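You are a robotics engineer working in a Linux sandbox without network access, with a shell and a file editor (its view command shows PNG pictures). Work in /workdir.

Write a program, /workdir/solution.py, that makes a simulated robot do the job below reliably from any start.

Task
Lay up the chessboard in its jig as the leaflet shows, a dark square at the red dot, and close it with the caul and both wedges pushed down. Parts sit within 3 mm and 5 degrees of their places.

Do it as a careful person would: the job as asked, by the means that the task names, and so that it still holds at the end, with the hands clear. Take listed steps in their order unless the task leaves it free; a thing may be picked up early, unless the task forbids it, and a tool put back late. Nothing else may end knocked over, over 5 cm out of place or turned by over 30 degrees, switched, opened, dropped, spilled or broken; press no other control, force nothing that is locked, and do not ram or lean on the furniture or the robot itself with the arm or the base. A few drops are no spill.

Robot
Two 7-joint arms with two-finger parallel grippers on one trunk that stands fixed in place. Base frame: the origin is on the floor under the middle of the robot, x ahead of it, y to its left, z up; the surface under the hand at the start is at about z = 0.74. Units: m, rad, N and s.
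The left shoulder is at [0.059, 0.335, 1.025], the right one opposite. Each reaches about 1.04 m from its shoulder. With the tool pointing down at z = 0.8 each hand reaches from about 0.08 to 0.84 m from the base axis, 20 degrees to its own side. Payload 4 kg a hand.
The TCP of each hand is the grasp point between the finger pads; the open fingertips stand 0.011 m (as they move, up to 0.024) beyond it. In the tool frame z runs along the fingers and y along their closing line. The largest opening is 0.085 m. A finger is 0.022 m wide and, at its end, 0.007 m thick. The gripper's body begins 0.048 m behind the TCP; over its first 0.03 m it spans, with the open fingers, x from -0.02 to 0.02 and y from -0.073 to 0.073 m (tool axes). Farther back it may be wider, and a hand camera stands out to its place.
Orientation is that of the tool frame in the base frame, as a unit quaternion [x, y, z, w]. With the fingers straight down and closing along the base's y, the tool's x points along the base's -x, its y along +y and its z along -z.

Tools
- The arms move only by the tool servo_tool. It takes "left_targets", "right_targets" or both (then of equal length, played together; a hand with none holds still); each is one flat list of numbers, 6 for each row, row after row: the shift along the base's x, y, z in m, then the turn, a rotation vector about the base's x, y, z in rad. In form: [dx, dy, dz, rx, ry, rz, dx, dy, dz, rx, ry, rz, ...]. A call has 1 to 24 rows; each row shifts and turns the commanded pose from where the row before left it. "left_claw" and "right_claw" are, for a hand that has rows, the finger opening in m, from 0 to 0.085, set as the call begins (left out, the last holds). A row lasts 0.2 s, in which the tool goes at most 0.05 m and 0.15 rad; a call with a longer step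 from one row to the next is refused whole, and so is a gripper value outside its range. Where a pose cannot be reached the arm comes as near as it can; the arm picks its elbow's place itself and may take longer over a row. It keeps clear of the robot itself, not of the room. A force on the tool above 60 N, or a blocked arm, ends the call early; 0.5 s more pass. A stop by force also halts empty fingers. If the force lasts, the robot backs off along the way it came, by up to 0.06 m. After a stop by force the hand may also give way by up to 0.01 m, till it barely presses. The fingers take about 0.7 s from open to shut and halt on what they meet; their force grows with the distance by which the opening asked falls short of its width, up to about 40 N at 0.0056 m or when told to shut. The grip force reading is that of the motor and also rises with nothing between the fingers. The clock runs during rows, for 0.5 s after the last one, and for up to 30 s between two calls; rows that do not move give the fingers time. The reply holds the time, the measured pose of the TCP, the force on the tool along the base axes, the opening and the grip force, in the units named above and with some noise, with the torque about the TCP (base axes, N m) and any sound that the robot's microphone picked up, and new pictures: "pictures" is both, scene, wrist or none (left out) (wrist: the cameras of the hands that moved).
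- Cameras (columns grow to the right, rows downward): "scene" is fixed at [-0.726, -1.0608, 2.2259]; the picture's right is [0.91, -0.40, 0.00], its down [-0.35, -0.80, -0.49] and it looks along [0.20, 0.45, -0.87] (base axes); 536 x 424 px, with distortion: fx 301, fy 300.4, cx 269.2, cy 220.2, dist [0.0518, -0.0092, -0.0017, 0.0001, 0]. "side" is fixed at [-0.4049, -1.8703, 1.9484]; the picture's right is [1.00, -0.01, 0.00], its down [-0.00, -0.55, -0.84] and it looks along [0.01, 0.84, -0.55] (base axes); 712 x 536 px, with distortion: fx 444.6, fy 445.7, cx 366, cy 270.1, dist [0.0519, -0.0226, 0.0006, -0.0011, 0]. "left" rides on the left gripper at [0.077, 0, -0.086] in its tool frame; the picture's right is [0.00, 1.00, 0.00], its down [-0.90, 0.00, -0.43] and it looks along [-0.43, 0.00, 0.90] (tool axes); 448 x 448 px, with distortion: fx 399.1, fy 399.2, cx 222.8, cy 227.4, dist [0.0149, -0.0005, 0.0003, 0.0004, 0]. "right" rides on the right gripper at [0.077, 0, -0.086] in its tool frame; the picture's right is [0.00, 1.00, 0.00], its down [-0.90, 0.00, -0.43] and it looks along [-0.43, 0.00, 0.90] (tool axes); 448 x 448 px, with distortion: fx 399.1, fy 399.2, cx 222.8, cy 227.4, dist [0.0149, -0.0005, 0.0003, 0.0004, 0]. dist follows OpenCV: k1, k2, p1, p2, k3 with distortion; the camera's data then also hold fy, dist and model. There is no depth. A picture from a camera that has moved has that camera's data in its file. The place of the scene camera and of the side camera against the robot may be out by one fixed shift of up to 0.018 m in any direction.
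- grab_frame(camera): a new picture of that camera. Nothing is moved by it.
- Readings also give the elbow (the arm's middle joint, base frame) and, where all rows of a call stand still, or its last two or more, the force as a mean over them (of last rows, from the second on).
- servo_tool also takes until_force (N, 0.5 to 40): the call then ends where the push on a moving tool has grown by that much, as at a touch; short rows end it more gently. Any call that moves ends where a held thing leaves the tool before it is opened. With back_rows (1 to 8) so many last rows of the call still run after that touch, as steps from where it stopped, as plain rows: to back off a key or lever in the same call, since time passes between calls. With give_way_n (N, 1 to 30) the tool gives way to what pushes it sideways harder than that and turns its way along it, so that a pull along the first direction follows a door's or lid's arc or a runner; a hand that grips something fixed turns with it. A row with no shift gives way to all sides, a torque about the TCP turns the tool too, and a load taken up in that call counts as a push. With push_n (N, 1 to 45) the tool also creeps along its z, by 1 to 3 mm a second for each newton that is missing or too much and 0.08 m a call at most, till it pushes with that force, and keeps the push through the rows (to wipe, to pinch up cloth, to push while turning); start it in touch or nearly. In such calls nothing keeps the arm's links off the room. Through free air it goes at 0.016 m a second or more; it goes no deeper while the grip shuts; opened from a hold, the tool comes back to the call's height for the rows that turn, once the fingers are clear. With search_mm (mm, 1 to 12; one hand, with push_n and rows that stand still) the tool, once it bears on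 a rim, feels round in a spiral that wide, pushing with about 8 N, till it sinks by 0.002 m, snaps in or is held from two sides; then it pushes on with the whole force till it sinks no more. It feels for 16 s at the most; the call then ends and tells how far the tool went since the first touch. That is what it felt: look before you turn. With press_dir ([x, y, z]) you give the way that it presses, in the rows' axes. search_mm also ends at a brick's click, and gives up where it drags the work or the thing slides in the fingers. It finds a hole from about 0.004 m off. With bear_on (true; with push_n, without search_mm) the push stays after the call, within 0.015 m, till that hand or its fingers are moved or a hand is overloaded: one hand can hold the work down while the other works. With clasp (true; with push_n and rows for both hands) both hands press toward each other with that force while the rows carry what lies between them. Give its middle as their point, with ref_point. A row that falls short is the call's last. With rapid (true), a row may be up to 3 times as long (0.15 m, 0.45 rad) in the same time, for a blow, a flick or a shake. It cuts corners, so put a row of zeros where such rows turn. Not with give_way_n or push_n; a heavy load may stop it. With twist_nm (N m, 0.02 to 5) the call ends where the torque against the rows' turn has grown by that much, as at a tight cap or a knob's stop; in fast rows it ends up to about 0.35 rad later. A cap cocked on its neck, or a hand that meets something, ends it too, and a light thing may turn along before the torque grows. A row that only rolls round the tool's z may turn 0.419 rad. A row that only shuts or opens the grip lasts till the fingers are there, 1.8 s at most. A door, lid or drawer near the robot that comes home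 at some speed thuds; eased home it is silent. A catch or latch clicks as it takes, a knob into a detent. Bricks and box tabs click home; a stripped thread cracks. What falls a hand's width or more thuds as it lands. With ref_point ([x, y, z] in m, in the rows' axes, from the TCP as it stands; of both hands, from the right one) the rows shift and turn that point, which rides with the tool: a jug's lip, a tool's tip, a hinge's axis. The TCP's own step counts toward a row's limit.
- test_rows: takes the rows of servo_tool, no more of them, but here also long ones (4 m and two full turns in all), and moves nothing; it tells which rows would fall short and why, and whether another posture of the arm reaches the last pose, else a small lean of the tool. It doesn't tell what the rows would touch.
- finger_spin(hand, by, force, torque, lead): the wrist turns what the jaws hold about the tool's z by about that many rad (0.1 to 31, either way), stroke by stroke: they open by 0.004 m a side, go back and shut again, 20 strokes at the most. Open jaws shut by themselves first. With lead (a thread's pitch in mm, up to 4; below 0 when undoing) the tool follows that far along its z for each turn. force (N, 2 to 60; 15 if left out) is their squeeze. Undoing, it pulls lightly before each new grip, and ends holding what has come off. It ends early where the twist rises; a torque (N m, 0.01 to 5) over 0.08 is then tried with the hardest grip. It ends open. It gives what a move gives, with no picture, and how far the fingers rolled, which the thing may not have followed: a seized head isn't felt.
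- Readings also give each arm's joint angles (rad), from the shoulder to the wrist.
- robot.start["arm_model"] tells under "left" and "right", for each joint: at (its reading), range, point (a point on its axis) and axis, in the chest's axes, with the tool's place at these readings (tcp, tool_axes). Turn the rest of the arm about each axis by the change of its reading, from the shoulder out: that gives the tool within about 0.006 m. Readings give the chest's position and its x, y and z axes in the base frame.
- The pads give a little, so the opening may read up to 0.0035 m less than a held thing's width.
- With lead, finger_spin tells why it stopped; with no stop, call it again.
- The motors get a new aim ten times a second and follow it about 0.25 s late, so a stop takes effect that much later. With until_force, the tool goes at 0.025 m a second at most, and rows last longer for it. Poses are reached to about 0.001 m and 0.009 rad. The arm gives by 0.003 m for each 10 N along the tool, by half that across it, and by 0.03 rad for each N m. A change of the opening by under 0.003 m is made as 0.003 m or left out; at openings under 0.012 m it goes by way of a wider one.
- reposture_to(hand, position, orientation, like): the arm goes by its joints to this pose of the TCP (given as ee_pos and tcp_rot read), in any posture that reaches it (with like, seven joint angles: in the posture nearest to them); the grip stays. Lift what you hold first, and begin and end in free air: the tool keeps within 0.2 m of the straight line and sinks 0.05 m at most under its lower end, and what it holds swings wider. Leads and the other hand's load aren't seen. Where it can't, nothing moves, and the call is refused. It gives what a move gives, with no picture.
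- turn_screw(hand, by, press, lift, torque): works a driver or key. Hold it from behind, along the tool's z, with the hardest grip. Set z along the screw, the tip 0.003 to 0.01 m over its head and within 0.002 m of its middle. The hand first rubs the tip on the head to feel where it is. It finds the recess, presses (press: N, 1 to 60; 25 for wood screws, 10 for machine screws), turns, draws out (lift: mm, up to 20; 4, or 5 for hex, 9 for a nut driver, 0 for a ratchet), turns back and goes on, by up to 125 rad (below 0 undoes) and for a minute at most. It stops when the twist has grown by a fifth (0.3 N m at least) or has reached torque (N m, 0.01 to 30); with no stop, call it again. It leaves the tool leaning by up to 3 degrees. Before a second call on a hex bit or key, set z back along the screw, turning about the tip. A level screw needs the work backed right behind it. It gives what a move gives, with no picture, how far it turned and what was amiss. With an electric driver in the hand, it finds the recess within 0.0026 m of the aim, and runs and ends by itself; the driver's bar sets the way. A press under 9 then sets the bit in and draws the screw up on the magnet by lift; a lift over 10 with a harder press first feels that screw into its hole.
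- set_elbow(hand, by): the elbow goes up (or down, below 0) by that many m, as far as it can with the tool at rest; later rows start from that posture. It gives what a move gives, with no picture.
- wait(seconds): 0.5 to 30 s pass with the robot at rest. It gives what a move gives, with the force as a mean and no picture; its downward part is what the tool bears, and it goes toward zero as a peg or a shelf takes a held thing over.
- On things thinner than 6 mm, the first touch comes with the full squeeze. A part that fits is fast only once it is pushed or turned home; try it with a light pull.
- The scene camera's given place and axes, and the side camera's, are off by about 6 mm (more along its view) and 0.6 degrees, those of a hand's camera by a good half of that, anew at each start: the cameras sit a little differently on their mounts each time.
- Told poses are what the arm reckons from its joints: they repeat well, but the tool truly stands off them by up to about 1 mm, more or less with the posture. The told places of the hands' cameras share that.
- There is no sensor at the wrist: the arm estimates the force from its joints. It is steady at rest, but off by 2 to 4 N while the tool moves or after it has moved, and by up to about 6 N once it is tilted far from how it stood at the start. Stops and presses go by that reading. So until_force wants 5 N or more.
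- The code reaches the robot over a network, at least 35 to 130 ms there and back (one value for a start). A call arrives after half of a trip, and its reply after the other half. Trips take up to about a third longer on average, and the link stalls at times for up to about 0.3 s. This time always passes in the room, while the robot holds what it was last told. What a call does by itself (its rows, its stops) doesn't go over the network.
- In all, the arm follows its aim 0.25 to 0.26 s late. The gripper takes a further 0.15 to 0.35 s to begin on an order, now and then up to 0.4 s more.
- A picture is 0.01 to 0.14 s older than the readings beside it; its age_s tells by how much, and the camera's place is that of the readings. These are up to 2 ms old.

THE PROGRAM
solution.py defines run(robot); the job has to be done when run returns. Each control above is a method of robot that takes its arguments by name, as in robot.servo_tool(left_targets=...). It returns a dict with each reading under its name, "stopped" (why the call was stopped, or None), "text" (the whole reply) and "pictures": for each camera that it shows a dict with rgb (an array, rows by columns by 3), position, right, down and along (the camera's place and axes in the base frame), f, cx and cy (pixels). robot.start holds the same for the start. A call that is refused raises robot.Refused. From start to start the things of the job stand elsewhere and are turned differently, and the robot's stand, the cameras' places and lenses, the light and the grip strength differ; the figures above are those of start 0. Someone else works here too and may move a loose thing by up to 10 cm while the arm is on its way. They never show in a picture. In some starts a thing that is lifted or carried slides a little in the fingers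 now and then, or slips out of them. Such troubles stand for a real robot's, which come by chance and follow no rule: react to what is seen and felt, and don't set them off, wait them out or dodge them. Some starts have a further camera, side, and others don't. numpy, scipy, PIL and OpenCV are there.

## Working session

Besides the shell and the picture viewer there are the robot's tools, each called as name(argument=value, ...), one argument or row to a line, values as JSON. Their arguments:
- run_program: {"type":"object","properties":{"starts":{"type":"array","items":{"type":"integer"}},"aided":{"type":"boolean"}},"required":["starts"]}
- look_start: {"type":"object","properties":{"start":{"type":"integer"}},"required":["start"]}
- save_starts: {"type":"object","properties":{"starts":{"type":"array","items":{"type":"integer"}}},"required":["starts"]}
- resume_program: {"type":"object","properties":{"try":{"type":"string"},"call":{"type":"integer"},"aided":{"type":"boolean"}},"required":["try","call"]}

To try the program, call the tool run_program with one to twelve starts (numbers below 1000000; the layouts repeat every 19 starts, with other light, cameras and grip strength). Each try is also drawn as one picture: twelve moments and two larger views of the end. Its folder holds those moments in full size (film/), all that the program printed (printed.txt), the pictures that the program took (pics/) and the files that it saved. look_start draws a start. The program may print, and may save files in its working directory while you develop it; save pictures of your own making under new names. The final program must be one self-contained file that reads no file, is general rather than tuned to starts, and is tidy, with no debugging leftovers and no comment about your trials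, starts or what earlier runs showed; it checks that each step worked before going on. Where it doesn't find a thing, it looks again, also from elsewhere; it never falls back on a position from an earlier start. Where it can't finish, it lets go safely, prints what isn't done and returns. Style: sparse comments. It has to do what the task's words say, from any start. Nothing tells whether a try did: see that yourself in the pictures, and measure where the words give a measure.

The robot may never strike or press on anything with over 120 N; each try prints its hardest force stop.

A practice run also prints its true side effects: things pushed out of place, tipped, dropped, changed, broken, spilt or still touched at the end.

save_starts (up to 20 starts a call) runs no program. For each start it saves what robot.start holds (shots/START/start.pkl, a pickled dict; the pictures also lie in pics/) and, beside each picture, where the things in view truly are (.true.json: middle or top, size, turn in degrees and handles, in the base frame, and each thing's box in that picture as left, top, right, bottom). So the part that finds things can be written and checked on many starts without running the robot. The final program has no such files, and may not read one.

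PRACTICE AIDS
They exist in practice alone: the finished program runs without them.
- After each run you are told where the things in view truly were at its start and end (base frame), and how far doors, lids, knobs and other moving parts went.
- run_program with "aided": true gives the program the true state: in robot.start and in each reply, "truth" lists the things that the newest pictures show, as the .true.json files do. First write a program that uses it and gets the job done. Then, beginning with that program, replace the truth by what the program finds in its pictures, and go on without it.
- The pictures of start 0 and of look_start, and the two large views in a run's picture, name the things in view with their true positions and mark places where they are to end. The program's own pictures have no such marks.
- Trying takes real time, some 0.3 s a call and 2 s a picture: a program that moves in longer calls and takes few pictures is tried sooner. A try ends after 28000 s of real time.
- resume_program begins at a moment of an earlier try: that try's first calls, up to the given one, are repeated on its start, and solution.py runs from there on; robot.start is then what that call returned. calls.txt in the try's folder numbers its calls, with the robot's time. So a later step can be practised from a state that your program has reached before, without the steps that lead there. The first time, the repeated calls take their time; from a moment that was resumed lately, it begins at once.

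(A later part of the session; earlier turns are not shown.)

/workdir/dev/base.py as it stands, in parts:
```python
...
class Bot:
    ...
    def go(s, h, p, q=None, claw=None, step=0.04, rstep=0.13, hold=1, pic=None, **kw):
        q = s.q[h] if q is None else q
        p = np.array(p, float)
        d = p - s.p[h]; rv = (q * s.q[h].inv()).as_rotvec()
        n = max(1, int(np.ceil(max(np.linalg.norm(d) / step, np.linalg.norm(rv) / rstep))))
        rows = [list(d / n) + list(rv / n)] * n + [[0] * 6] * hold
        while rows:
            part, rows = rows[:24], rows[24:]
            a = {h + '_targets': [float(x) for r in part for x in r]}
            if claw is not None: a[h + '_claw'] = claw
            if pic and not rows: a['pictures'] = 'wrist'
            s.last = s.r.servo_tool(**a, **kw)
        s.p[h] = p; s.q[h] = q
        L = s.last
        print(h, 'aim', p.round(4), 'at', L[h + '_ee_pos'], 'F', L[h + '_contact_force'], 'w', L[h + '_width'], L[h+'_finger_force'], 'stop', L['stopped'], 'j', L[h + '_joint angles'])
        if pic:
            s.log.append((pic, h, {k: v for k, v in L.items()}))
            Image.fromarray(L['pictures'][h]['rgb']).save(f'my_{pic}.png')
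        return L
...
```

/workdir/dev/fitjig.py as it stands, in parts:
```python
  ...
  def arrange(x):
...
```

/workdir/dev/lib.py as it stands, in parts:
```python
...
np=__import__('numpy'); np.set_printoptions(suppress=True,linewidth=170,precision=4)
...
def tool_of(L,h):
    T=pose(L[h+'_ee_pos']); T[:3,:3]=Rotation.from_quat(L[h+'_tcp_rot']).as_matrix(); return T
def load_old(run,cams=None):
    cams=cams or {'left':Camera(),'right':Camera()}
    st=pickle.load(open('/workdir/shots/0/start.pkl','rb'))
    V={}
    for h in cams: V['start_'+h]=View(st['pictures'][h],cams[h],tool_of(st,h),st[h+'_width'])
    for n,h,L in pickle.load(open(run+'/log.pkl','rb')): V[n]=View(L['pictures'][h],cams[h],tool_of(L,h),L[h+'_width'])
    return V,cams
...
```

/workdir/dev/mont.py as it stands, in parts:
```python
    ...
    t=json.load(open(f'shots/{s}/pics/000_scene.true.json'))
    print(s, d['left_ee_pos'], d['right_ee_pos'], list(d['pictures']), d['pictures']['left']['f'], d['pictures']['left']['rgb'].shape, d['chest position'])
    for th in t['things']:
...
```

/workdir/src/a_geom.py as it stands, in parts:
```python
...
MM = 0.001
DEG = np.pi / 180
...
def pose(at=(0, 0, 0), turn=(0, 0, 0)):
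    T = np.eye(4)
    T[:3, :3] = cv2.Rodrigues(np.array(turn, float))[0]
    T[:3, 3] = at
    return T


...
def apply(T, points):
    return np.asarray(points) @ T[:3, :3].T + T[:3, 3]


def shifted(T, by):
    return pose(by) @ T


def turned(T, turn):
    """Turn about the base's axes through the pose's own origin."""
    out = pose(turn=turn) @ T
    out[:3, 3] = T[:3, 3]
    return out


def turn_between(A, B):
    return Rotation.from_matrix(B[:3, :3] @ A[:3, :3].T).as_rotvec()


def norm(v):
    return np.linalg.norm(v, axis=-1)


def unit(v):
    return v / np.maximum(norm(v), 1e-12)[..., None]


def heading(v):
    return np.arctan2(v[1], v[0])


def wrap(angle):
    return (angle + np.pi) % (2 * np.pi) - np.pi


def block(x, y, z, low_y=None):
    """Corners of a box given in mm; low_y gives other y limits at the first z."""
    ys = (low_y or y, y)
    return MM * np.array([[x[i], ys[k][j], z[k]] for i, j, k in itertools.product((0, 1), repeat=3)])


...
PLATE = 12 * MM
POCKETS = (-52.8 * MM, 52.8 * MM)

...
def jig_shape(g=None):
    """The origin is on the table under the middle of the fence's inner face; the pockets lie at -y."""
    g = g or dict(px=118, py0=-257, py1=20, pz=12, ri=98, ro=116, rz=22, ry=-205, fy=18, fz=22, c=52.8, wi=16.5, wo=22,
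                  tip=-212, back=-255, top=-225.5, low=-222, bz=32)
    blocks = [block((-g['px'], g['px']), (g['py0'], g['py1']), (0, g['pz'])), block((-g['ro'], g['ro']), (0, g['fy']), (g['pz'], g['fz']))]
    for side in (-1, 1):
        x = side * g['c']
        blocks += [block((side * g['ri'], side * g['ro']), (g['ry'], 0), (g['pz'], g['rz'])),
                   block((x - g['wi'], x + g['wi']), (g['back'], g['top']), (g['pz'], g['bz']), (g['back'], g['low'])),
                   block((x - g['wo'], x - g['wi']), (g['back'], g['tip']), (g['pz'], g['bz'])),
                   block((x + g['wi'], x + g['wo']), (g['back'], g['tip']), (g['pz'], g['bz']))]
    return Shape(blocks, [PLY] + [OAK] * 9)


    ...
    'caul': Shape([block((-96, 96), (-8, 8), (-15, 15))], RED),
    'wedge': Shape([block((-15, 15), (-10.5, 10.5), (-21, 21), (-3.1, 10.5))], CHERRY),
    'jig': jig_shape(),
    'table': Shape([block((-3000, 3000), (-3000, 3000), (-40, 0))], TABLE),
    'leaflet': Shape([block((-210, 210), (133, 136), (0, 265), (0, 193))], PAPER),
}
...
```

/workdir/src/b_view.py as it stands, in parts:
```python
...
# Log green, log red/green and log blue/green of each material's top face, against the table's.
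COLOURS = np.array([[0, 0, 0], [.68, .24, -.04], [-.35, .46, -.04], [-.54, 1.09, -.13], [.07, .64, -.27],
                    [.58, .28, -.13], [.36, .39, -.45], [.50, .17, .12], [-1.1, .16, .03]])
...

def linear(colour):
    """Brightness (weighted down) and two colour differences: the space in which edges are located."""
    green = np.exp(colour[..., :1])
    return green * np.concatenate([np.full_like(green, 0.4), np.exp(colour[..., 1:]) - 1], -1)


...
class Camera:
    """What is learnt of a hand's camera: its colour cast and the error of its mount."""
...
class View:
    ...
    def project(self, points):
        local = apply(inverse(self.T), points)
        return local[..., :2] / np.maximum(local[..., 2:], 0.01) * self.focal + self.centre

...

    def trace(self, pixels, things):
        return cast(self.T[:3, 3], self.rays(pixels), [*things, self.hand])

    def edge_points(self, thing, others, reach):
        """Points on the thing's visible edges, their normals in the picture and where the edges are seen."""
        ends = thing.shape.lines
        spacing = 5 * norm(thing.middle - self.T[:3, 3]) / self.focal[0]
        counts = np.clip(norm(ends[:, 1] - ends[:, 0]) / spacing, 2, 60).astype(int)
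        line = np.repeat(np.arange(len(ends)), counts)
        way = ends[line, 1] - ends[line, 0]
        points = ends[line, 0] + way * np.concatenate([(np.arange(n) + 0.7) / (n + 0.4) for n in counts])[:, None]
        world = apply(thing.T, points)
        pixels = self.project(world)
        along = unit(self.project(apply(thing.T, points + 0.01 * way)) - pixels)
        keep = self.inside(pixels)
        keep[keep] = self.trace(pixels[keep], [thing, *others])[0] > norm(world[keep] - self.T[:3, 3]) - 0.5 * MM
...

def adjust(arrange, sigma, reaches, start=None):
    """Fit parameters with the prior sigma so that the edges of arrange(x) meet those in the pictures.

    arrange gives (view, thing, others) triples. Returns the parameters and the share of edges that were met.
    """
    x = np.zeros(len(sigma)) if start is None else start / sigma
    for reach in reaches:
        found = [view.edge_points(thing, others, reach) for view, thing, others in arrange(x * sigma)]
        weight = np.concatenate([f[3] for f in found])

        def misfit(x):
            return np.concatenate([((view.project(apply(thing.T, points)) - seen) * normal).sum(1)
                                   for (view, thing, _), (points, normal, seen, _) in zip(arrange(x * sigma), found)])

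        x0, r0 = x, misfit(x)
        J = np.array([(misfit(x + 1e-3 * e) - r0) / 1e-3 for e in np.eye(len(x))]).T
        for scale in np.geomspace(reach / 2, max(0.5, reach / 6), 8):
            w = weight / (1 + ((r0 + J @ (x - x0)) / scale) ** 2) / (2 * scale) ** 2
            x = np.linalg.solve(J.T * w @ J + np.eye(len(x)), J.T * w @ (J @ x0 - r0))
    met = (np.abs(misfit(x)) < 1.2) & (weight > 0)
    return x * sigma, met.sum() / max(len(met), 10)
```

View /workdir/view/a.png

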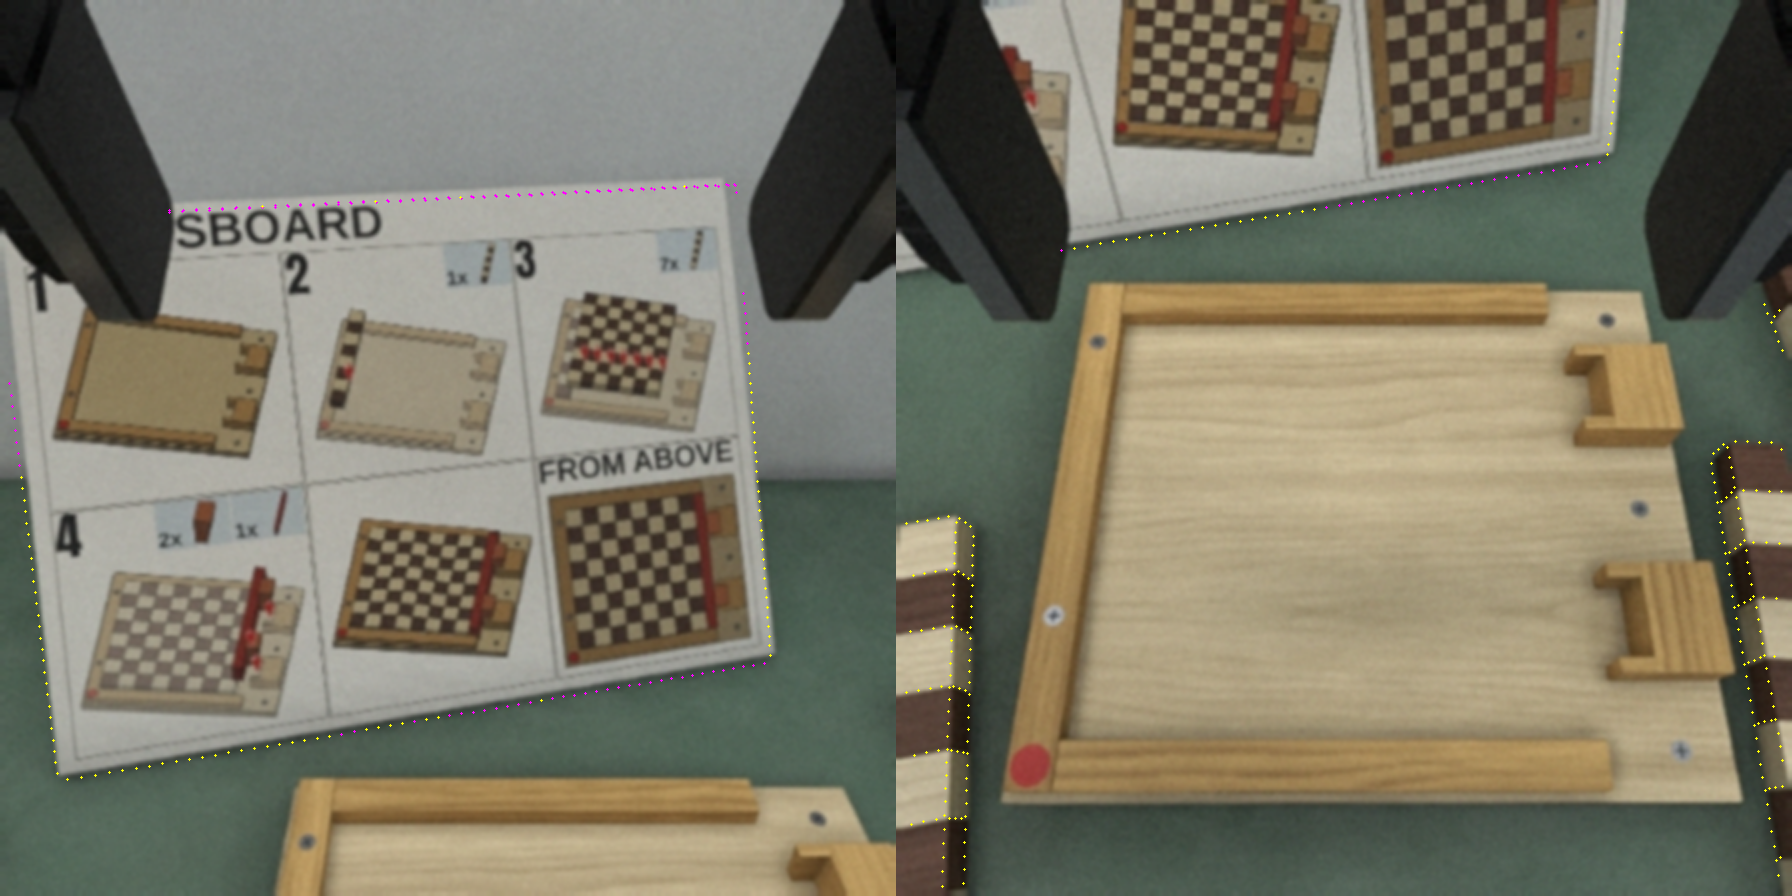

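```bash
cd /workdir; python - <<'E'
import re
s=open('src/a_geom.py').read()
a=s.index("    g = g or dict("); b=s.index("    blocks = [block((-g['px']")
s=s[:a]+"""    g = g or dict(px=118.2, py0=-256.5, py1=22, pz=12, ri=97, ro=115, rz=22.5, ry=-205, fy=18, fz=22.5, c=52, wi=16, wo=22,
                  tip=-211.4, back=-254.5, top=-224.8, low=-221.5, bz=32)
"""+s[b:]
s=s.replace("POCKETS = (-52.8 * MM, 52.8 * MM)","POCKETS = (-52 * MM, 52 * MM)")
s=s.replace("(-10.5, 10.5), (-21, 21), (-3.1, 10.5)","(-10.3, 10.3), (-21, 21), (-3.1, 10.3)")
s=s.replace("(133, 136), (0, 265)","(125, 128), (0, 265)")
open('src/a_geom.py','w').write(s)

s=open('src/b_view.py').read()
a=s.index("COLOURS = "); b=s.index("def linear(")
s=s[:a]+'''COLOURS = np.array([[0, 0, 0], [.67, .24, -.04], [-.36, .46, -.04], [-.54, 1.09, -.13], [.03, .64, -.27],
                    [.64, .26, -.09], [.42, .38, -.31], [.85, .16, .10], [-1.1, .16, .03]])
SHADE = np.array([-.58, .02, -.08])


def expected_colour(paint, up):
    return COLOURS[paint] + SHADE * (1 - np.clip(up, 0, 1))[..., None]


def mismatch(colour, expected):
    """0 where a colour is as expected, up to 1; shadows are forgiven more than highlights."""
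    d = colour - expected
    tolerance = 0.09 + 0.14 * expected[..., 1]
    square = (d[..., 0] / np.where(d[..., 0] > 0, 0.55, 1.0)) ** 2 + (d[..., 1] / tolerance) ** 2 + (d[..., 2] / 0.15) ** 2
    return np.clip(square * 1.25 - 0.25, 0, 1)


'''+s[b:]
s=s.replace('''    def trace(self''','''    def scale(self, point):
        """Pixels to the metre near a point."""
        return self.focal[0] / max(norm(point - self.T[:3, 3]), 0.09)

    def trace(self''')
s=s.replace('''        spacing = 5 * norm(thing.middle - self.T[:3, 3]) / self.focal[0]
        counts = np.clip(norm(ends[:, 1] - ends[:, 0]) / spacing, 2, 60).astype(int)''','''        counts = np.clip(norm(ends[:, 1] - ends[:, 0]) * self.scale(thing.middle) / 5, 2, 60).astype(int)''')
a=s.index("def adjust(")
s=s[:a]+'''def adjust(arrange, sigma, reaches):
    """Fit parameters with the prior sigma so that the edges of arrange(x) meet those in the pictures.

    arrange gives (view, thing, others) triples; each round searches as far as its reach, in mm.
    Returns the parameters and the share of edges that were met.
    """
    sigma = np.asarray(sigma, float)
    x = np.zeros(len(sigma))
    for reach in reaches:
        sights = arrange(x * sigma)
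        spans = [np.clip(round(reach * MM * view.scale(thing.middle)), 2, 30) for view, thing, _ in sights]
        found = [view.edge_points(thing, others, span) for (view, thing, others), span in zip(sights, spans)]
        weight = np.concatenate([f[3] for f in found])
        span = np.repeat(spans, [len(f[3]) for f in found])

        def misfit(x):
            return np.concatenate([((view.project(apply(thing.T, points)) - seen) * normal).sum(1)
                                   for (view, thing, _), (points, normal, seen, _) in zip(arrange(x * sigma), found)])

        x0, r0 = x, misfit(x)
        J = np.array([(misfit(x + 1e-3 * e) - r0) / 1e-3 for e in np.eye(len(x))]).T
        for share in np.geomspace(1 / 2, 1 / 6, 8):
            scale = np.maximum(span * share, 0.5)
            w = weight / (1 + ((r0 + J @ (x - x0)) / scale) ** 2) / (2 * np.minimum(scale, 1.5)) ** 2
            x = np.linalg.solve(J.T * w @ J + np.eye(len(x)), J.T * w @ (J @ x0 - r0))
    met = (np.abs(misfit(x)) < 1.5) & (weight > 0)
    return x * sigma, met.sum() / max(len(met), 10)

'''
open('src/b_view.py','w').write(s)
E
cat > src/d_arm.py <<'E'

# ---------------------------------------------------------------- arms

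class Setback(Exception):
    """A step didn't work; the job goes on after a fresh look."""


def hand_pose(at, yaw, pitch=0.0):
    """Fingers down; at yaw 0 the camera is on the robot's side, and pitch leans the hand toward the camera."""
    return pose(at, yaw * Z) @ pose(turn=(np.pi - pitch) * Y)


def rows_between(A, B, step, turn=0.12):
    change = np.r_[B[:3, 3] - A[:3, 3], turn_between(A, B)]
    count = int(max(norm(change[:3]) / step, norm(change[3:]) / turn)) + 1
    return [change / count] * count


def poses_along(path, step, turn):
    T = path[0]
    for A, B in zip(path, path[1:]):
        for row in rows_between(A, B, step, turn):
            T = shifted(turned(T, row[3:]), row[:3])
            yield T


class Arm:
    WRIST = 0.31
    SPAN = (0.27, 0.712)

    def __init__(self, robot, name):
        self.robot, self.name, self.side = robot, name, 1 if name == 'left' else -1
        self.camera = Camera()
        model = robot.start['arm_model'][name]
        chest = pose(robot.start['chest position'])
        chest[:3, :3] = np.transpose(robot.start['chest axes'])
        tool = pose(model['tcp'])
        tool[:3, :3] = np.transpose(model['tool_axes'])
        self.rest, self.rest_tool, self.limits = np.array(model['at']), chest @ tool, np.array(model['range'])
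        self.points, self.axes = apply(chest, model['point']), unit(np.array(model['axis']) @ chest[:3, :3].T)
        self.shoulder = self.points[1]
        self.note(robot.start)
        self.aim = self.T
        self.held = None

    def note(self, reply):
        self.reply = reply
        self.T = pose(reply[self.name + '_ee_pos'], Rotation.from_quat(reply[self.name + '_tcp_rot']).as_rotvec())
        self.joints = np.array(reply[self.name + '_joint angles'])
        self.opening = reply[self.name + '_width']

    def forward(self, joints):
        T, axes, points = np.eye(4), [], []
        for axis, point, angle in zip(self.axes, self.points, joints - self.rest):
            axes.append(T[:3, :3] @ axis)
            points.append(apply(T, point))
            link = pose(turn=axis * angle)
            link[:3, 3] = point - link[:3, :3] @ point
            T = T @ link
        T = T @ self.rest_tool
        return T, np.hstack([np.cross(axes, T[:3, 3] - points), axes]).T

    def solve(self, joints, goal, free=np.ones(7), rounds=2):
        for _ in range(rounds):
            T, J = self.forward(joints)
            J = J * free
            error = np.r_[goal[:3, 3] - T[:3, 3], turn_between(T, goal)]
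            step = J.T @ np.linalg.solve(J @ J.T + 1e-5 * np.eye(6), error)
            joints = joints + step / max(1, np.abs(step).max() / 0.4)
        return joints

    def allowed(self, joints, margin=0.08):
        return (joints > self.limits[:, 0] + margin).all() and (joints < self.limits[:, 1] - margin).all()

    def stretch(self, T):
        return norm(T[:3, 3] - self.WRIST * T[:3, 2] - self.shoulder)

    def reaches(self, T):
        return self.SPAN[0] < self.stretch(T) < self.SPAN[1]

    def postures(self, T):
        """Elbow-up joint angles for a pose, the least swivelled first."""
        wrist = T[:3, 3] - self.WRIST * T[:3, 2] - self.shoulder
        for swivel in (-0.2, 0.3, -0.6, 0.7, -1.0):
            joints = np.array([heading(wrist) * self.axes[0, 2], 0.7, swivel, 1.4, 0, 1.0, 0])
            now, J = self.forward(joints)
            joints[6] = turn_between(now, T) @ J[3:, 6]
            joints = wrap(self.solve(joints, T, np.arange(7) != 2, 12))
            now = self.forward(joints)[0]
            if self.allowed(joints, 0.2) and norm(now[:3, 3] - T[:3, 3]) < MM and norm(turn_between(now, T)) < 0.01:
                yield joints

    def rehearse(self, path, joints):
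        """The joint angles after following a path, or None if it leaves the arm's range."""
        for T in poses_along(path, 0.05, 0.2):
            joints = self.solve(joints, T)
            if not self.allowed(joints) or self.stretch(T) > self.SPAN[1] + 0.012:
                return None
        return joints

    def servo(self, rows, picture=False, **options):
        """Play rows; returns the reason if they were stopped."""
        if 'claw' in options:
            options[self.name + '_claw'] = float(np.clip(options.pop('claw'), 0, 0.085))
        for first in range(0, len(rows), 24):
            if picture and first + 24 >= len(rows):
                options['pictures'] = 'wrist'
            targets = [float(v) for row in rows[first:first + 24] for v in row]
            self.note(self.robot.servo_tool(**{self.name + '_targets': targets}, **options))
            if self.reply['stopped']:
                self.aim = self.T
                break
        return self.reply['stopped']

    def follow(self, path, step=0.035, turn=0.12, **options):
        """Go through the poses; returns the reason if stopped on the way."""
        rows = [row for A, B in zip([self.aim, *path], path) for row in rows_between(A, B, step, turn)]
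        self.aim = path[-1]
        return self.servo(rows + [np.zeros(6)], **options)

    def move(self, path, **options):
        """Go through the poses, which must not be hindered."""
        stopped = self.follow(path, **options)
        if stopped:
            raise Setback(stopped)
        if self.off(path[-1], 4 * MM, 0.04):
            self.aim = self.T
            raise Setback('the %s hand fell short' % self.name)

    def off(self, T, distance, angle):
        return norm(T[:3, 3] - self.T[:3, 3]) > distance or norm(turn_between(self.T, T)) > angle

    def trim(self, T, within=0.5 * MM):
        """Correct what is left between the measured pose and the one wanted."""
        for _ in range(3):
            if not self.off(T, within, within / 0.1):
                break
            stopped = self.servo(rows_between(self.T, T, 0.01) + [np.zeros(6)])
            if stopped:
                raise Setback(stopped)
        self.aim = T

    def reposture(self, T, joints):
        self.note(self.robot.reposture_to(hand=self.name, position=T[:3, 3].tolist(), like=joints.tolist(),
                                          orientation=Rotation.from_matrix(T[:3, :3]).as_quat().tolist()))
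        self.aim = T
        if self.reply['stopped'] or self.off(T, 4 * MM, 0.04):
            self.aim = self.T
            raise Setback(self.reply['stopped'] or 'the %s hand fell short' % self.name)

    def grip(self, opening):
        return self.servo([np.zeros(6)] * 5, claw=opening)

    def view(self):
        picture = self.reply['pictures'].get(self.name) or self.robot.grab_frame(camera=self.name)['pictures'][self.name]
        return View(picture, self.camera, self.T, self.opening)

E
cat >> dev/lib.py <<'E'
class FakeRobot:
    def __init__(s,start): s.start=start
def start_of(n): return pickle.load(open(f'/workdir/shots/{n}/start.pkl','rb'))
E
python - <<'E'
exec(open('/workdir/dev/lib.py').read())
a=Arm(FakeRobot(start_of(0)),'right')
q=np.array([-0.082, 0.574, 0.099, 1.562, -0.065, 1.009, -2.595])
P=[hand_pose(p,y*DEG) for p,y in (([.55,-.4,.9],-340),([.55,-.3,.86],-260),([.55,-.2,.86],-180),([.55,-.1,.86],-90),([.6,-.05,.86],0))]
print(a.forward(q)[0][:3,3])
t=time.time(); print(a.rehearse(P,q),'real [0.049, 1.152, -1.189, 1.098, 1.023, 1.452, 2.11]',time.time()-t)
for arm in (a,Arm(FakeRobot(start_of(0)),'left')):
  for y in (0,-90,180,90,10):
    t=time.time(); print(arm.name,y,[p.round(2).tolist() for p in arm.postures(hand_pose([.62,-.25*-arm.side,.8],y*DEG,0))][:2],time.time()-t)
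print(hand_pose([0,0,0],0,.3)[:3,:3])
E
```

```text
[ 0.5495 -0.3999  0.9004]
[ 0.0469  1.165  -1.2152  1.0935  1.0469  1.4676  2.103 ] real [0.049, 1.152, -1.189, 1.098, 1.023, 1.452, 2.11] 0.019381046295166016
right 0 [[-0.17, 0.95, -0.6, 1.36, 0.57, 1.01, 2.6], [0.51, 0.94, 0.7, 1.39, -0.64, 1.04, -2.82]] 0.02088761329650879
right -90 [[0.03, 0.87, -0.2, 1.37, 0.19, 0.92, 1.29], [0.3, 0.86, 0.3, 1.38, -0.28, 0.94, 1.64]] 0.021362781524658203
right 180 [[0.03, 0.87, -0.2, 1.37, 0.19, 0.92, -0.28], [0.3, 0.86, 0.3, 1.38, -0.28, 0.94, 0.07]] 0.02350640296936035
right 90 [[0.03, 0.87, -0.2, 1.37, 0.19, 0.92, -1.85], [0.3, 0.86, 0.3, 1.38, -0.28, 0.94, -1.5]] 0.0201568603515625
right 10 [[-0.17, 0.95, -0.6, 1.36, 0.57, 1.01, 2.77], [0.51, 0.94, 0.7, 1.39, -0.64, 1.04, -2.65]] 0.021127700805664062
left 0 [[-0.17, 0.95, -0.6, 1.36, 0.57, 1.01, 2.6], [0.51, 0.94, 0.7, 1.39, -0.64, 1.04, -2.82]] 0.01927042007446289
left -90 [[0.03, 0.87, -0.2, 1.37, 0.19, 0.92, -1.85], [0.3, 0.86, 0.3, 1.38, -0.28, 0.94, -1.5]] 0.020745515823364258
left 180 [[0.03, 0.87, -0.2, 1.37, 0.19, 0.92, -0.28], [0.3, 0.86, 0.3, 1.38, -0.28, 0.94, 0.07]] 0.02110910415649414
left 90 [[0.03, 0.87, -0.2, 1.37, 0.19, 0.92, 1.29], [0.3, 0.86, 0.3, 1.38, -0.28, 0.94, 1.64]] 0.021371126174926758
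left 10 [[0.03, 0.87, -0.2, 1.37, 0.19, 0.92, 2.69], [-0.17, 0.95, -0.6, 1.36, 0.57, 1.01, 2.43]] 0.02035999298095703
[[-0.9553  0.      0.2955]
 [ 0.      1.      0.    ]
 [-0.2955  0.     -0.9553]]
```

```bash
cd /workdir; ls; ls src dev runs; wc -l src/* dev/*.py
```

```text
dev
pics
runs
shots
solution.py
src
start0
view
dev:
base.py
cols.py
colstat.py
fitjig.py
lib.py
mont.py
tile.py
tri.py

runs:
002_start0
004_start0
005_start0

src:
a_geom.py
b_view.py
d_arm.py
  200 src/a_geom.py
  163 src/b_view.py
  157 src/d_arm.py
   35 dev/base.py
   15 dev/cols.py
   28 dev/colstat.py
   23 dev/fitjig.py
   50 dev/lib.py
   19 dev/mont.py
   13 dev/tile.py
   64 dev/tri.py
  767 total
```

```bash
cd /workdir; cat src/a_geom.py src/b_view.py
```

```text
"""Lay up a chessboard in its jig: eight strips, the caul, two wedges."""
import itertools

import cv2
import numpy as np
from scipy.spatial.transform import Rotation

MM = 0.001
DEG = np.pi / 180
X, Y, Z = np.eye(3)


# ---------------------------------------------------------------- poses and shapes

def pose(at=(0, 0, 0), turn=(0, 0, 0)):
    T = np.eye(4)
    T[:3, :3] = cv2.Rodrigues(np.array(turn, float))[0]
    T[:3, 3] = at
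    return T


def inverse(T):
    out = np.eye(4)
    out[:3, :3] = T[:3, :3].T
    out[:3, 3] = -T[:3, 3] @ T[:3, :3]
    return out


def apply(T, points):
    return np.asarray(points) @ T[:3, :3].T + T[:3, 3]


def shifted(T, by):
    return pose(by) @ T


def turned(T, turn):
    """Turn about the base's axes through the pose's own origin."""
    out = pose(turn=turn) @ T
    out[:3, 3] = T[:3, 3]
    return out


def turn_between(A, B):
    return Rotation.from_matrix(B[:3, :3] @ A[:3, :3].T).as_rotvec()


def norm(v):
    return np.linalg.norm(v, axis=-1)


def unit(v):
    return v / np.maximum(norm(v), 1e-12)[..., None]


def heading(v):
    return np.arctan2(v[1], v[0])


def wrap(angle):
    return (angle + np.pi) % (2 * np.pi) - np.pi


def block(x, y, z, low_y=None):
    """Corners of a box given in mm; low_y gives other y limits at the first z."""
    ys = (low_y or y, y)
    return MM * np.array([[x[i], ys[k][j], z[k]] for i, j, k in itertools.product((0, 1), repeat=3)])


FACES = np.array([[0, 1, 3, 2], [4, 5, 7, 6], [0, 1, 5, 4], [2, 3, 7, 6], [0, 2, 6, 4], [1, 3, 7, 5]])
EDGES = np.array([(a, a + b) for a in range(8) for b in (1, 2, 4) if not a & b])
TABLE, LIGHT, DARK, RED, CHERRY, PLY, OAK, PAPER, HAND = range(9)


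class Shape:
    """A union of convex six-sided blocks, each with its material."""

    def __init__(self, blocks, paints, lines=()):
        self.corners = np.array(blocks)
        self.paints = np.broadcast_to(paints, len(blocks))
        quads = self.corners[:, FACES]
        normals = unit(np.cross(quads[:, :, 2] - quads[:, :, 0], quads[:, :, 3] - quads[:, :, 1]))
        middles = quads.mean(2)
        self.middles = self.corners.mean(1)
        self.normals = normals * np.sign(((middles - self.middles[:, None]) * normals).sum(-1))[..., None]
        self.offsets = (self.normals * middles).sum(-1)
        self.radii = norm(self.corners - self.middles[:, None]).max(1)
        self.half = np.abs(self.corners).max((0, 1))
        self.lines = np.array([*self.corners[:, EDGES].reshape(-1, 2, 3), *lines])


class Thing:
    def __init__(self, kind, T, shape=None):
        self.kind, self.T, self.shape = kind, T, shape or SHAPES[kind]

    def at(self, T):
        return Thing(self.kind, T, self.shape)

    @property
    def middle(self):
        return self.T[:3, 3]

    @property
    def corners(self):
        return apply(self.T, self.shape.corners)

    @property
    def normals(self):
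        return self.shape.normals @ self.T[:3, :3].T


SQUARE = 24 * MM
PLATE = 12 * MM
POCKETS = (-52 * MM, 52 * MM)


def strip_shape():
    """The strip runs along x with its dark end at -x."""
    ring = [(-12, -9), (12, -9), (12, 9), (-12, 9)]
    joints = [MM * np.array([(x, *ring[i]), (x, *ring[i - 1])]) for x in range(-72, 73, 24) for i in range(4)]
    return Shape([block((-96, 96), (-12, 12), (-9, 9))], LIGHT, joints)


def jig_shape(g=None):
    """The origin is on the table under the middle of the fence's inner face; the pockets lie at -y."""
    g = g or dict(px=118.2, py0=-256.5, py1=22, pz=12, ri=97, ro=115, rz=22.5, ry=-205, fy=18, fz=22.5, c=52, wi=16, wo=22,
                  tip=-211.4, back=-254.5, top=-224.8, low=-221.5, bz=32)
    blocks = [block((-g['px'], g['px']), (g['py0'], g['py1']), (0, g['pz'])), block((-g['ro'], g['ro']), (0, g['fy']), (g['pz'], g['fz']))]
    for side in (-1, 1):
        x = side * g['c']
        blocks += [block((side * g['ri'], side * g['ro']), (g['ry'], 0), (g['pz'], g['rz'])),
                   block((x - g['wi'], x + g['wi']), (g['back'], g['top']), (g['pz'], g['bz']), (g['back'], g['low'])),
                   block((x - g['wo'], x - g['wi']), (g['back'], g['tip']), (g['pz'], g['bz'])),
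                   block((x + g['wi'], x + g['wo']), (g['back'], g['tip']), (g['pz'], g['bz']))]
    return Shape(blocks, [PLY] + [OAK] * 9)


def finger_reach(opening):
    """How far the fingertips stand beyond the TCP."""
    return np.sqrt(0.0575 ** 2 - (opening / 2 - 0.0055) ** 2) - 0.033


def hand_shape(opening):
    tip, w = finger_reach(opening) / MM, opening / 2 / MM
    blocks = []
    for s in (-1, 1):
        blocks += [block((-11, 11), (s * w, s * (w + 7)), (tip - 38, tip)),
                   block((-9, 9), (s * w, s * (w + 14)), (tip - 38, tip - 5.5)),
                   block((-18, 18), (s * w, s * (w + 22)), (-48, tip - 36), (s * min(w, 12), s * min(w + 46, 73)))]
    blocks += [block((-20, 20), (-73, 73), (-110, -48)), block((-56, 42), (-42, 42), (-150, -72)),
               block((40, 101), (-17, 17), (-115, -77)), block((-48, 88), (-48, 48), (-330, -135))]
    return Shape(blocks, HAND)


SHAPES = {
    'strip': strip_shape(),
    'caul': Shape([block((-96, 96), (-8, 8), (-15, 15))], RED),
    'wedge': Shape([block((-15, 15), (-10.3, 10.3), (-21, 21), (-3.1, 10.3))], CHERRY),
    'jig': jig_shape(),
    'table': Shape([block((-3000, 3000), (-3000, 3000), (-40, 0))], TABLE),
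    'leaflet': Shape([block((-210, 210), (125, 128), (0, 265), (0, 193))], PAPER),
}


def clearance(movers, obstacles):
    """A lower bound of the gap between two lists of things, from their faces."""
    def spread(a, b):
        corners, normals = (np.concatenate([getattr(t, key) for t in a]) for key in ('corners', 'normals'))
        own = (normals @ corners.transpose(0, 2, 1)).max(-1)
        other = np.concatenate([t.corners for t in b])
        reach = (normals.reshape(-1, 3) @ other.reshape(-1, 3).T).reshape(len(own), 6, -1, 8).min(-1)
        return (reach - own[..., None]).max(1)
    return np.maximum(spread(movers, obstacles), spread(obstacles, movers).T).min()


def cast(origin, rays, things):
    """Distance, owner, material and upward slope of the first face along each unit ray."""
    depth = np.full(len(rays), np.inf)
    owner, paint, up = np.full(len(rays), -1), np.full(len(rays), HAND), np.ones(len(rays))
    for index, thing in enumerate(things):
        shape = thing.shape
        start, ways = apply(inverse(thing.T), origin), rays @ thing.T[:3, :3]
        for k in range(6 if thing.kind == 'hand' else len(shape.corners)):
            to = shape.middles[k] - start
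            near = np.flatnonzero(to @ to - (ways @ to) ** 2 < shape.radii[k] ** 2)
            if not len(near):
                continue
            slope = ways[near] @ shape.normals[k].T
            t = (shape.offsets[k] - shape.normals[k] @ start) / np.where(slope == 0, 1e-12, slope)
            enter = np.where(slope < 0, t, -np.inf)
            face, first = enter.argmax(1), enter.max(1)
            hit = (first > 0) & (first < np.where(slope >= 0, t, np.inf).min(1)) & (first < depth[near])
            near = near[hit]
            depth[near], owner[near], paint[near] = first[hit], index, shape.paints[k]
            up[near] = thing.normals[k, face[hit], 2]
            if thing.kind == 'strip':
                square = np.clip((start[0] + ways[near, 0] * first[hit]) // SQUARE, -4, 3)
                paint[near] = np.where(square % 2, LIGHT, DARK)
    return depth, owner, paint, up


# ---------------------------------------------------------------- pictures

# Log green, log red/green and log blue/green of each material's top face, against the table's.
COLOURS = np.array([[0, 0, 0], [.67, .24, -.04], [-.36, .46, -.04], [-.54, 1.09, -.13], [.03, .64, -.27],
                    [.64, .26, -.09], [.42, .38, -.31], [.85, .16, .10], [-1.1, .16, .03]])
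SHADE = np.array([-.58, .02, -.08])


def expected_colour(paint, up):
    return COLOURS[paint] + SHADE * (1 - np.clip(up, 0, 1))[..., None]


def mismatch(colour, expected):
    """0 where a colour is as expected, up to 1; shadows are forgiven more than highlights."""
    d = colour - expected
    tolerance = 0.09 + 0.14 * expected[..., 1]
    square = (d[..., 0] / np.where(d[..., 0] > 0, 0.55, 1.0)) ** 2 + (d[..., 1] / tolerance) ** 2 + (d[..., 2] / 0.15) ** 2
    return np.clip(square * 1.25 - 0.25, 0, 1)


def linear(colour):
    """Brightness (weighted down) and two colour differences: the space in which edges are located."""
    green = np.exp(colour[..., :1])
    return green * np.concatenate([np.full_like(green, 0.4), np.exp(colour[..., 1:]) - 1], -1)


def log_colour(rgb):
    r, g, b = np.log(cv2.GaussianBlur(rgb.astype(np.float32), (0, 0), 0.7) + 4).transpose(2, 0, 1)
    return np.dstack([g, r - g, b - g])


class Camera:
    """What is learnt of a hand's camera: its colour cast and the error of its mount."""

    def __init__(self):
        self.cast = None
        self.error = np.eye(4)

    def balance(self, colour):
        if self.cast is None:
            green = colour[(colour[..., 1] < -0.04) & (colour[..., 0] > np.percentile(colour[..., 0], 15))]
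            self.cast = np.median(green if len(green) > 2000 else colour.reshape(-1, 3), 0)[1:]
        colour[..., 1:] -= self.cast
        few = colour[::4, ::4].reshape(-1, 3)
        levels = np.concatenate([few[norm(few[:, 1:] - COLOURS[m, 1:]) < 0.06, 0] - COLOURS[m, 0]
                                 for m in (TABLE, LIGHT, PLY)])
        colour[..., 0] -= np.median(levels if len(levels) > 100 else few[:, 0])
        return colour


class View:
    def __init__(self, picture, camera, tool, opening):
        self.camera, self.tool = camera, tool
        self.hand = Thing('hand', tool, hand_shape(opening))
        self.told = pose(picture['position'])
        self.told[:3, :3] = Rotation.from_matrix(np.array([picture[k] for k in ('right', 'down', 'along')]).T).as_matrix()
        self.focal = np.array([picture['f'], picture.get('fy', picture['f'])])
        self.centre = np.array([picture['cx'], picture['cy']])
        K = np.diag([*self.focal, 1.0])
        K[:2, 2] = self.centre
        rgb = np.ascontiguousarray(picture['rgb'])
        self.size = np.array(rgb.shape[1::-1])
        maps = cv2.initUndistortRectifyMap(K, np.array(picture.get('dist', [0.0] * 5), float), None, K,
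                                           rgb.shape[1::-1], cv2.CV_32FC1)
        self.colour = camera.balance(log_colour(cv2.remap(rgb, *maps, cv2.INTER_CUBIC, borderMode=cv2.BORDER_REPLICATE)))
        self.signal = linear(self.colour)

    @property
    def T(self):
        return self.told @ self.camera.error

    def project(self, points):
        local = apply(inverse(self.T), points)
        return local[..., :2] / np.maximum(local[..., 2:], 0.01) * self.focal + self.centre

    def rays(self, pixels):
        flat = (pixels - self.centre) / self.focal
        return unit(np.concatenate([flat, np.ones_like(flat[..., :1])], -1)) @ self.T[:3, :3].T

    def on_level(self, pixels, z):
        rays, origin = self.rays(pixels), self.T[:3, 3]
        return origin + rays * ((z - origin[2]) / np.minimum(rays[..., 2:], -0.05))

    def inside(self, pixels, margin=4):
        return ((pixels > margin) & (pixels < self.size - 1 - margin)).all(-1)

    def scale(self, point):
        """Pixels to the metre near a point."""
        return self.focal[0] / max(norm(point - self.T[:3, 3]), 0.09)

    def trace(self, pixels, things):
        return cast(self.T[:3, 3], self.rays(pixels), [*things, self.hand])

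    def edge_points(self, thing, others, reach):
        """Points on the thing's visible edges, their normals in the picture and where the edges are seen."""
        ends = thing.shape.lines
        counts = np.clip(norm(ends[:, 1] - ends[:, 0]) * self.scale(thing.middle) / 5, 2, 60).astype(int)
        line = np.repeat(np.arange(len(ends)), counts)
        way = ends[line, 1] - ends[line, 0]
        points = ends[line, 0] + way * np.concatenate([(np.arange(n) + 0.7) / (n + 0.4) for n in counts])[:, None]
        world = apply(thing.T, points)
        pixels = self.project(world)
        along = unit(self.project(apply(thing.T, points + 0.01 * way)) - pixels)
        keep = self.inside(pixels)
        keep[keep] = self.trace(pixels[keep], [thing, *others])[0] > norm(world[keep] - self.T[:3, 3]) - 0.5 * MM
        points, pixels, along = points[keep], pixels[keep], along[keep]
        normal = along[:, ::-1] * [1, -1]

        beside = pixels[:, None] + np.array([-3, -1, 1, 3])[:, None] * normal[:, None]
        _, _, paint, up = self.trace(beside.reshape(-1, 2), [thing, *others])
        sides = linear(expected_colour(paint, up)).reshape(-1, 4, 3)
        step = sides[:, 2] - sides[:, 1]
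        clutter = norm(sides[:, 0] - sides[:, 1]) + norm(sides[:, 3] - sides[:, 2])
        keep = (norm(step) > 0.1) & (paint.reshape(-1, 4) != HAND).all(1)
        points, pixels, along, normal, step, clutter = (a[keep] for a in (points, pixels, along, normal, step, clutter))
        if not len(points):
            return points, normal, pixels, np.zeros(0)

        offsets = np.arange(-reach - 1.5, reach + 1.6, 0.5)
        grid = (pixels[:, None] + offsets[:, None] * normal[:, None]).astype(np.float32)
        profile = sum(cv2.remap(self.signal, grid + np.float32(t * along[:, None]), None, cv2.INTER_LINEAR,
                                borderMode=cv2.BORDER_REPLICATE) for t in (-1.5, 0, 1.5)) / 3
        profile = (profile * step[:, None]).sum(-1) / (step * step).sum(-1)[:, None]
        rise, offsets = profile[:, 4:] - profile[:, :-4], offsets[2:-2]
        mid = rise[:, 1:-1]
        peaks = (mid >= rise[:, :-2]) & (mid > rise[:, 2:])
        merit = np.where(peaks, np.minimum(mid, 0.5) / (1 + (offsets[1:-1] / reach) ** 2), 0)
        best, rows = merit.argmax(1) + 1, np.arange(len(points))
        a, b, c = rise[rows, best - 1], rise[rows, best], rise[rows, best + 1]
        shift = offsets[best] + np.clip(0.25 * (a - c) / np.minimum(a - 2 * b + c, -1e-6), -0.5, 0.5)
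        weight = (merit.max(1) > 0) * (b > 0.12) * np.clip(norm(step) / 0.3, 0, 1) / (1 + 2 * clutter / norm(step))
        return points, normal, pixels + shift[:, None] * normal, weight


def adjust(arrange, sigma, reaches):
    """Fit parameters with the prior sigma so that the edges of arrange(x) meet those in the pictures.

    arrange gives (view, thing, others) triples; each round searches as far as its reach, in mm.
    Returns the parameters and the share of edges that were met.
    """
    sigma = np.asarray(sigma, float)
    x = np.zeros(len(sigma))
    for reach in reaches:
        sights = arrange(x * sigma)
        spans = [np.clip(round(reach * MM * view.scale(thing.middle)), 2, 30) for view, thing, _ in sights]
        found = [view.edge_points(thing, others, span) for (view, thing, others), span in zip(sights, spans)]
        weight = np.concatenate([f[3] for f in found])
        span = np.repeat(spans, [len(f[3]) for f in found])

        def misfit(x):
            return np.concatenate([((view.project(apply(thing.T, points)) - seen) * normal).sum(1)
                                   for (view, thing, _), (points, normal, seen, _) in zip(arrange(x * sigma), found)])

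        x0, r0 = x, misfit(x)
        J = np.array([(misfit(x + 1e-3 * e) - r0) / 1e-3 for e in np.eye(len(x))]).T
        for share in np.geomspace(1 / 2, 1 / 6, 8):
            scale = np.maximum(span * share, 0.5)
            w = weight / (1 + ((r0 + J @ (x - x0)) / scale) ** 2) / (2 * np.minimum(scale, 1.5)) ** 2
            x = np.linalg.solve(J.T * w @ J + np.eye(len(x)), J.T * w @ (J @ x0 - r0))
    met = (np.abs(misfit(x)) < 1.5) & (weight > 0)
    return x * sigma, met.sum() / max(len(met), 10)
```

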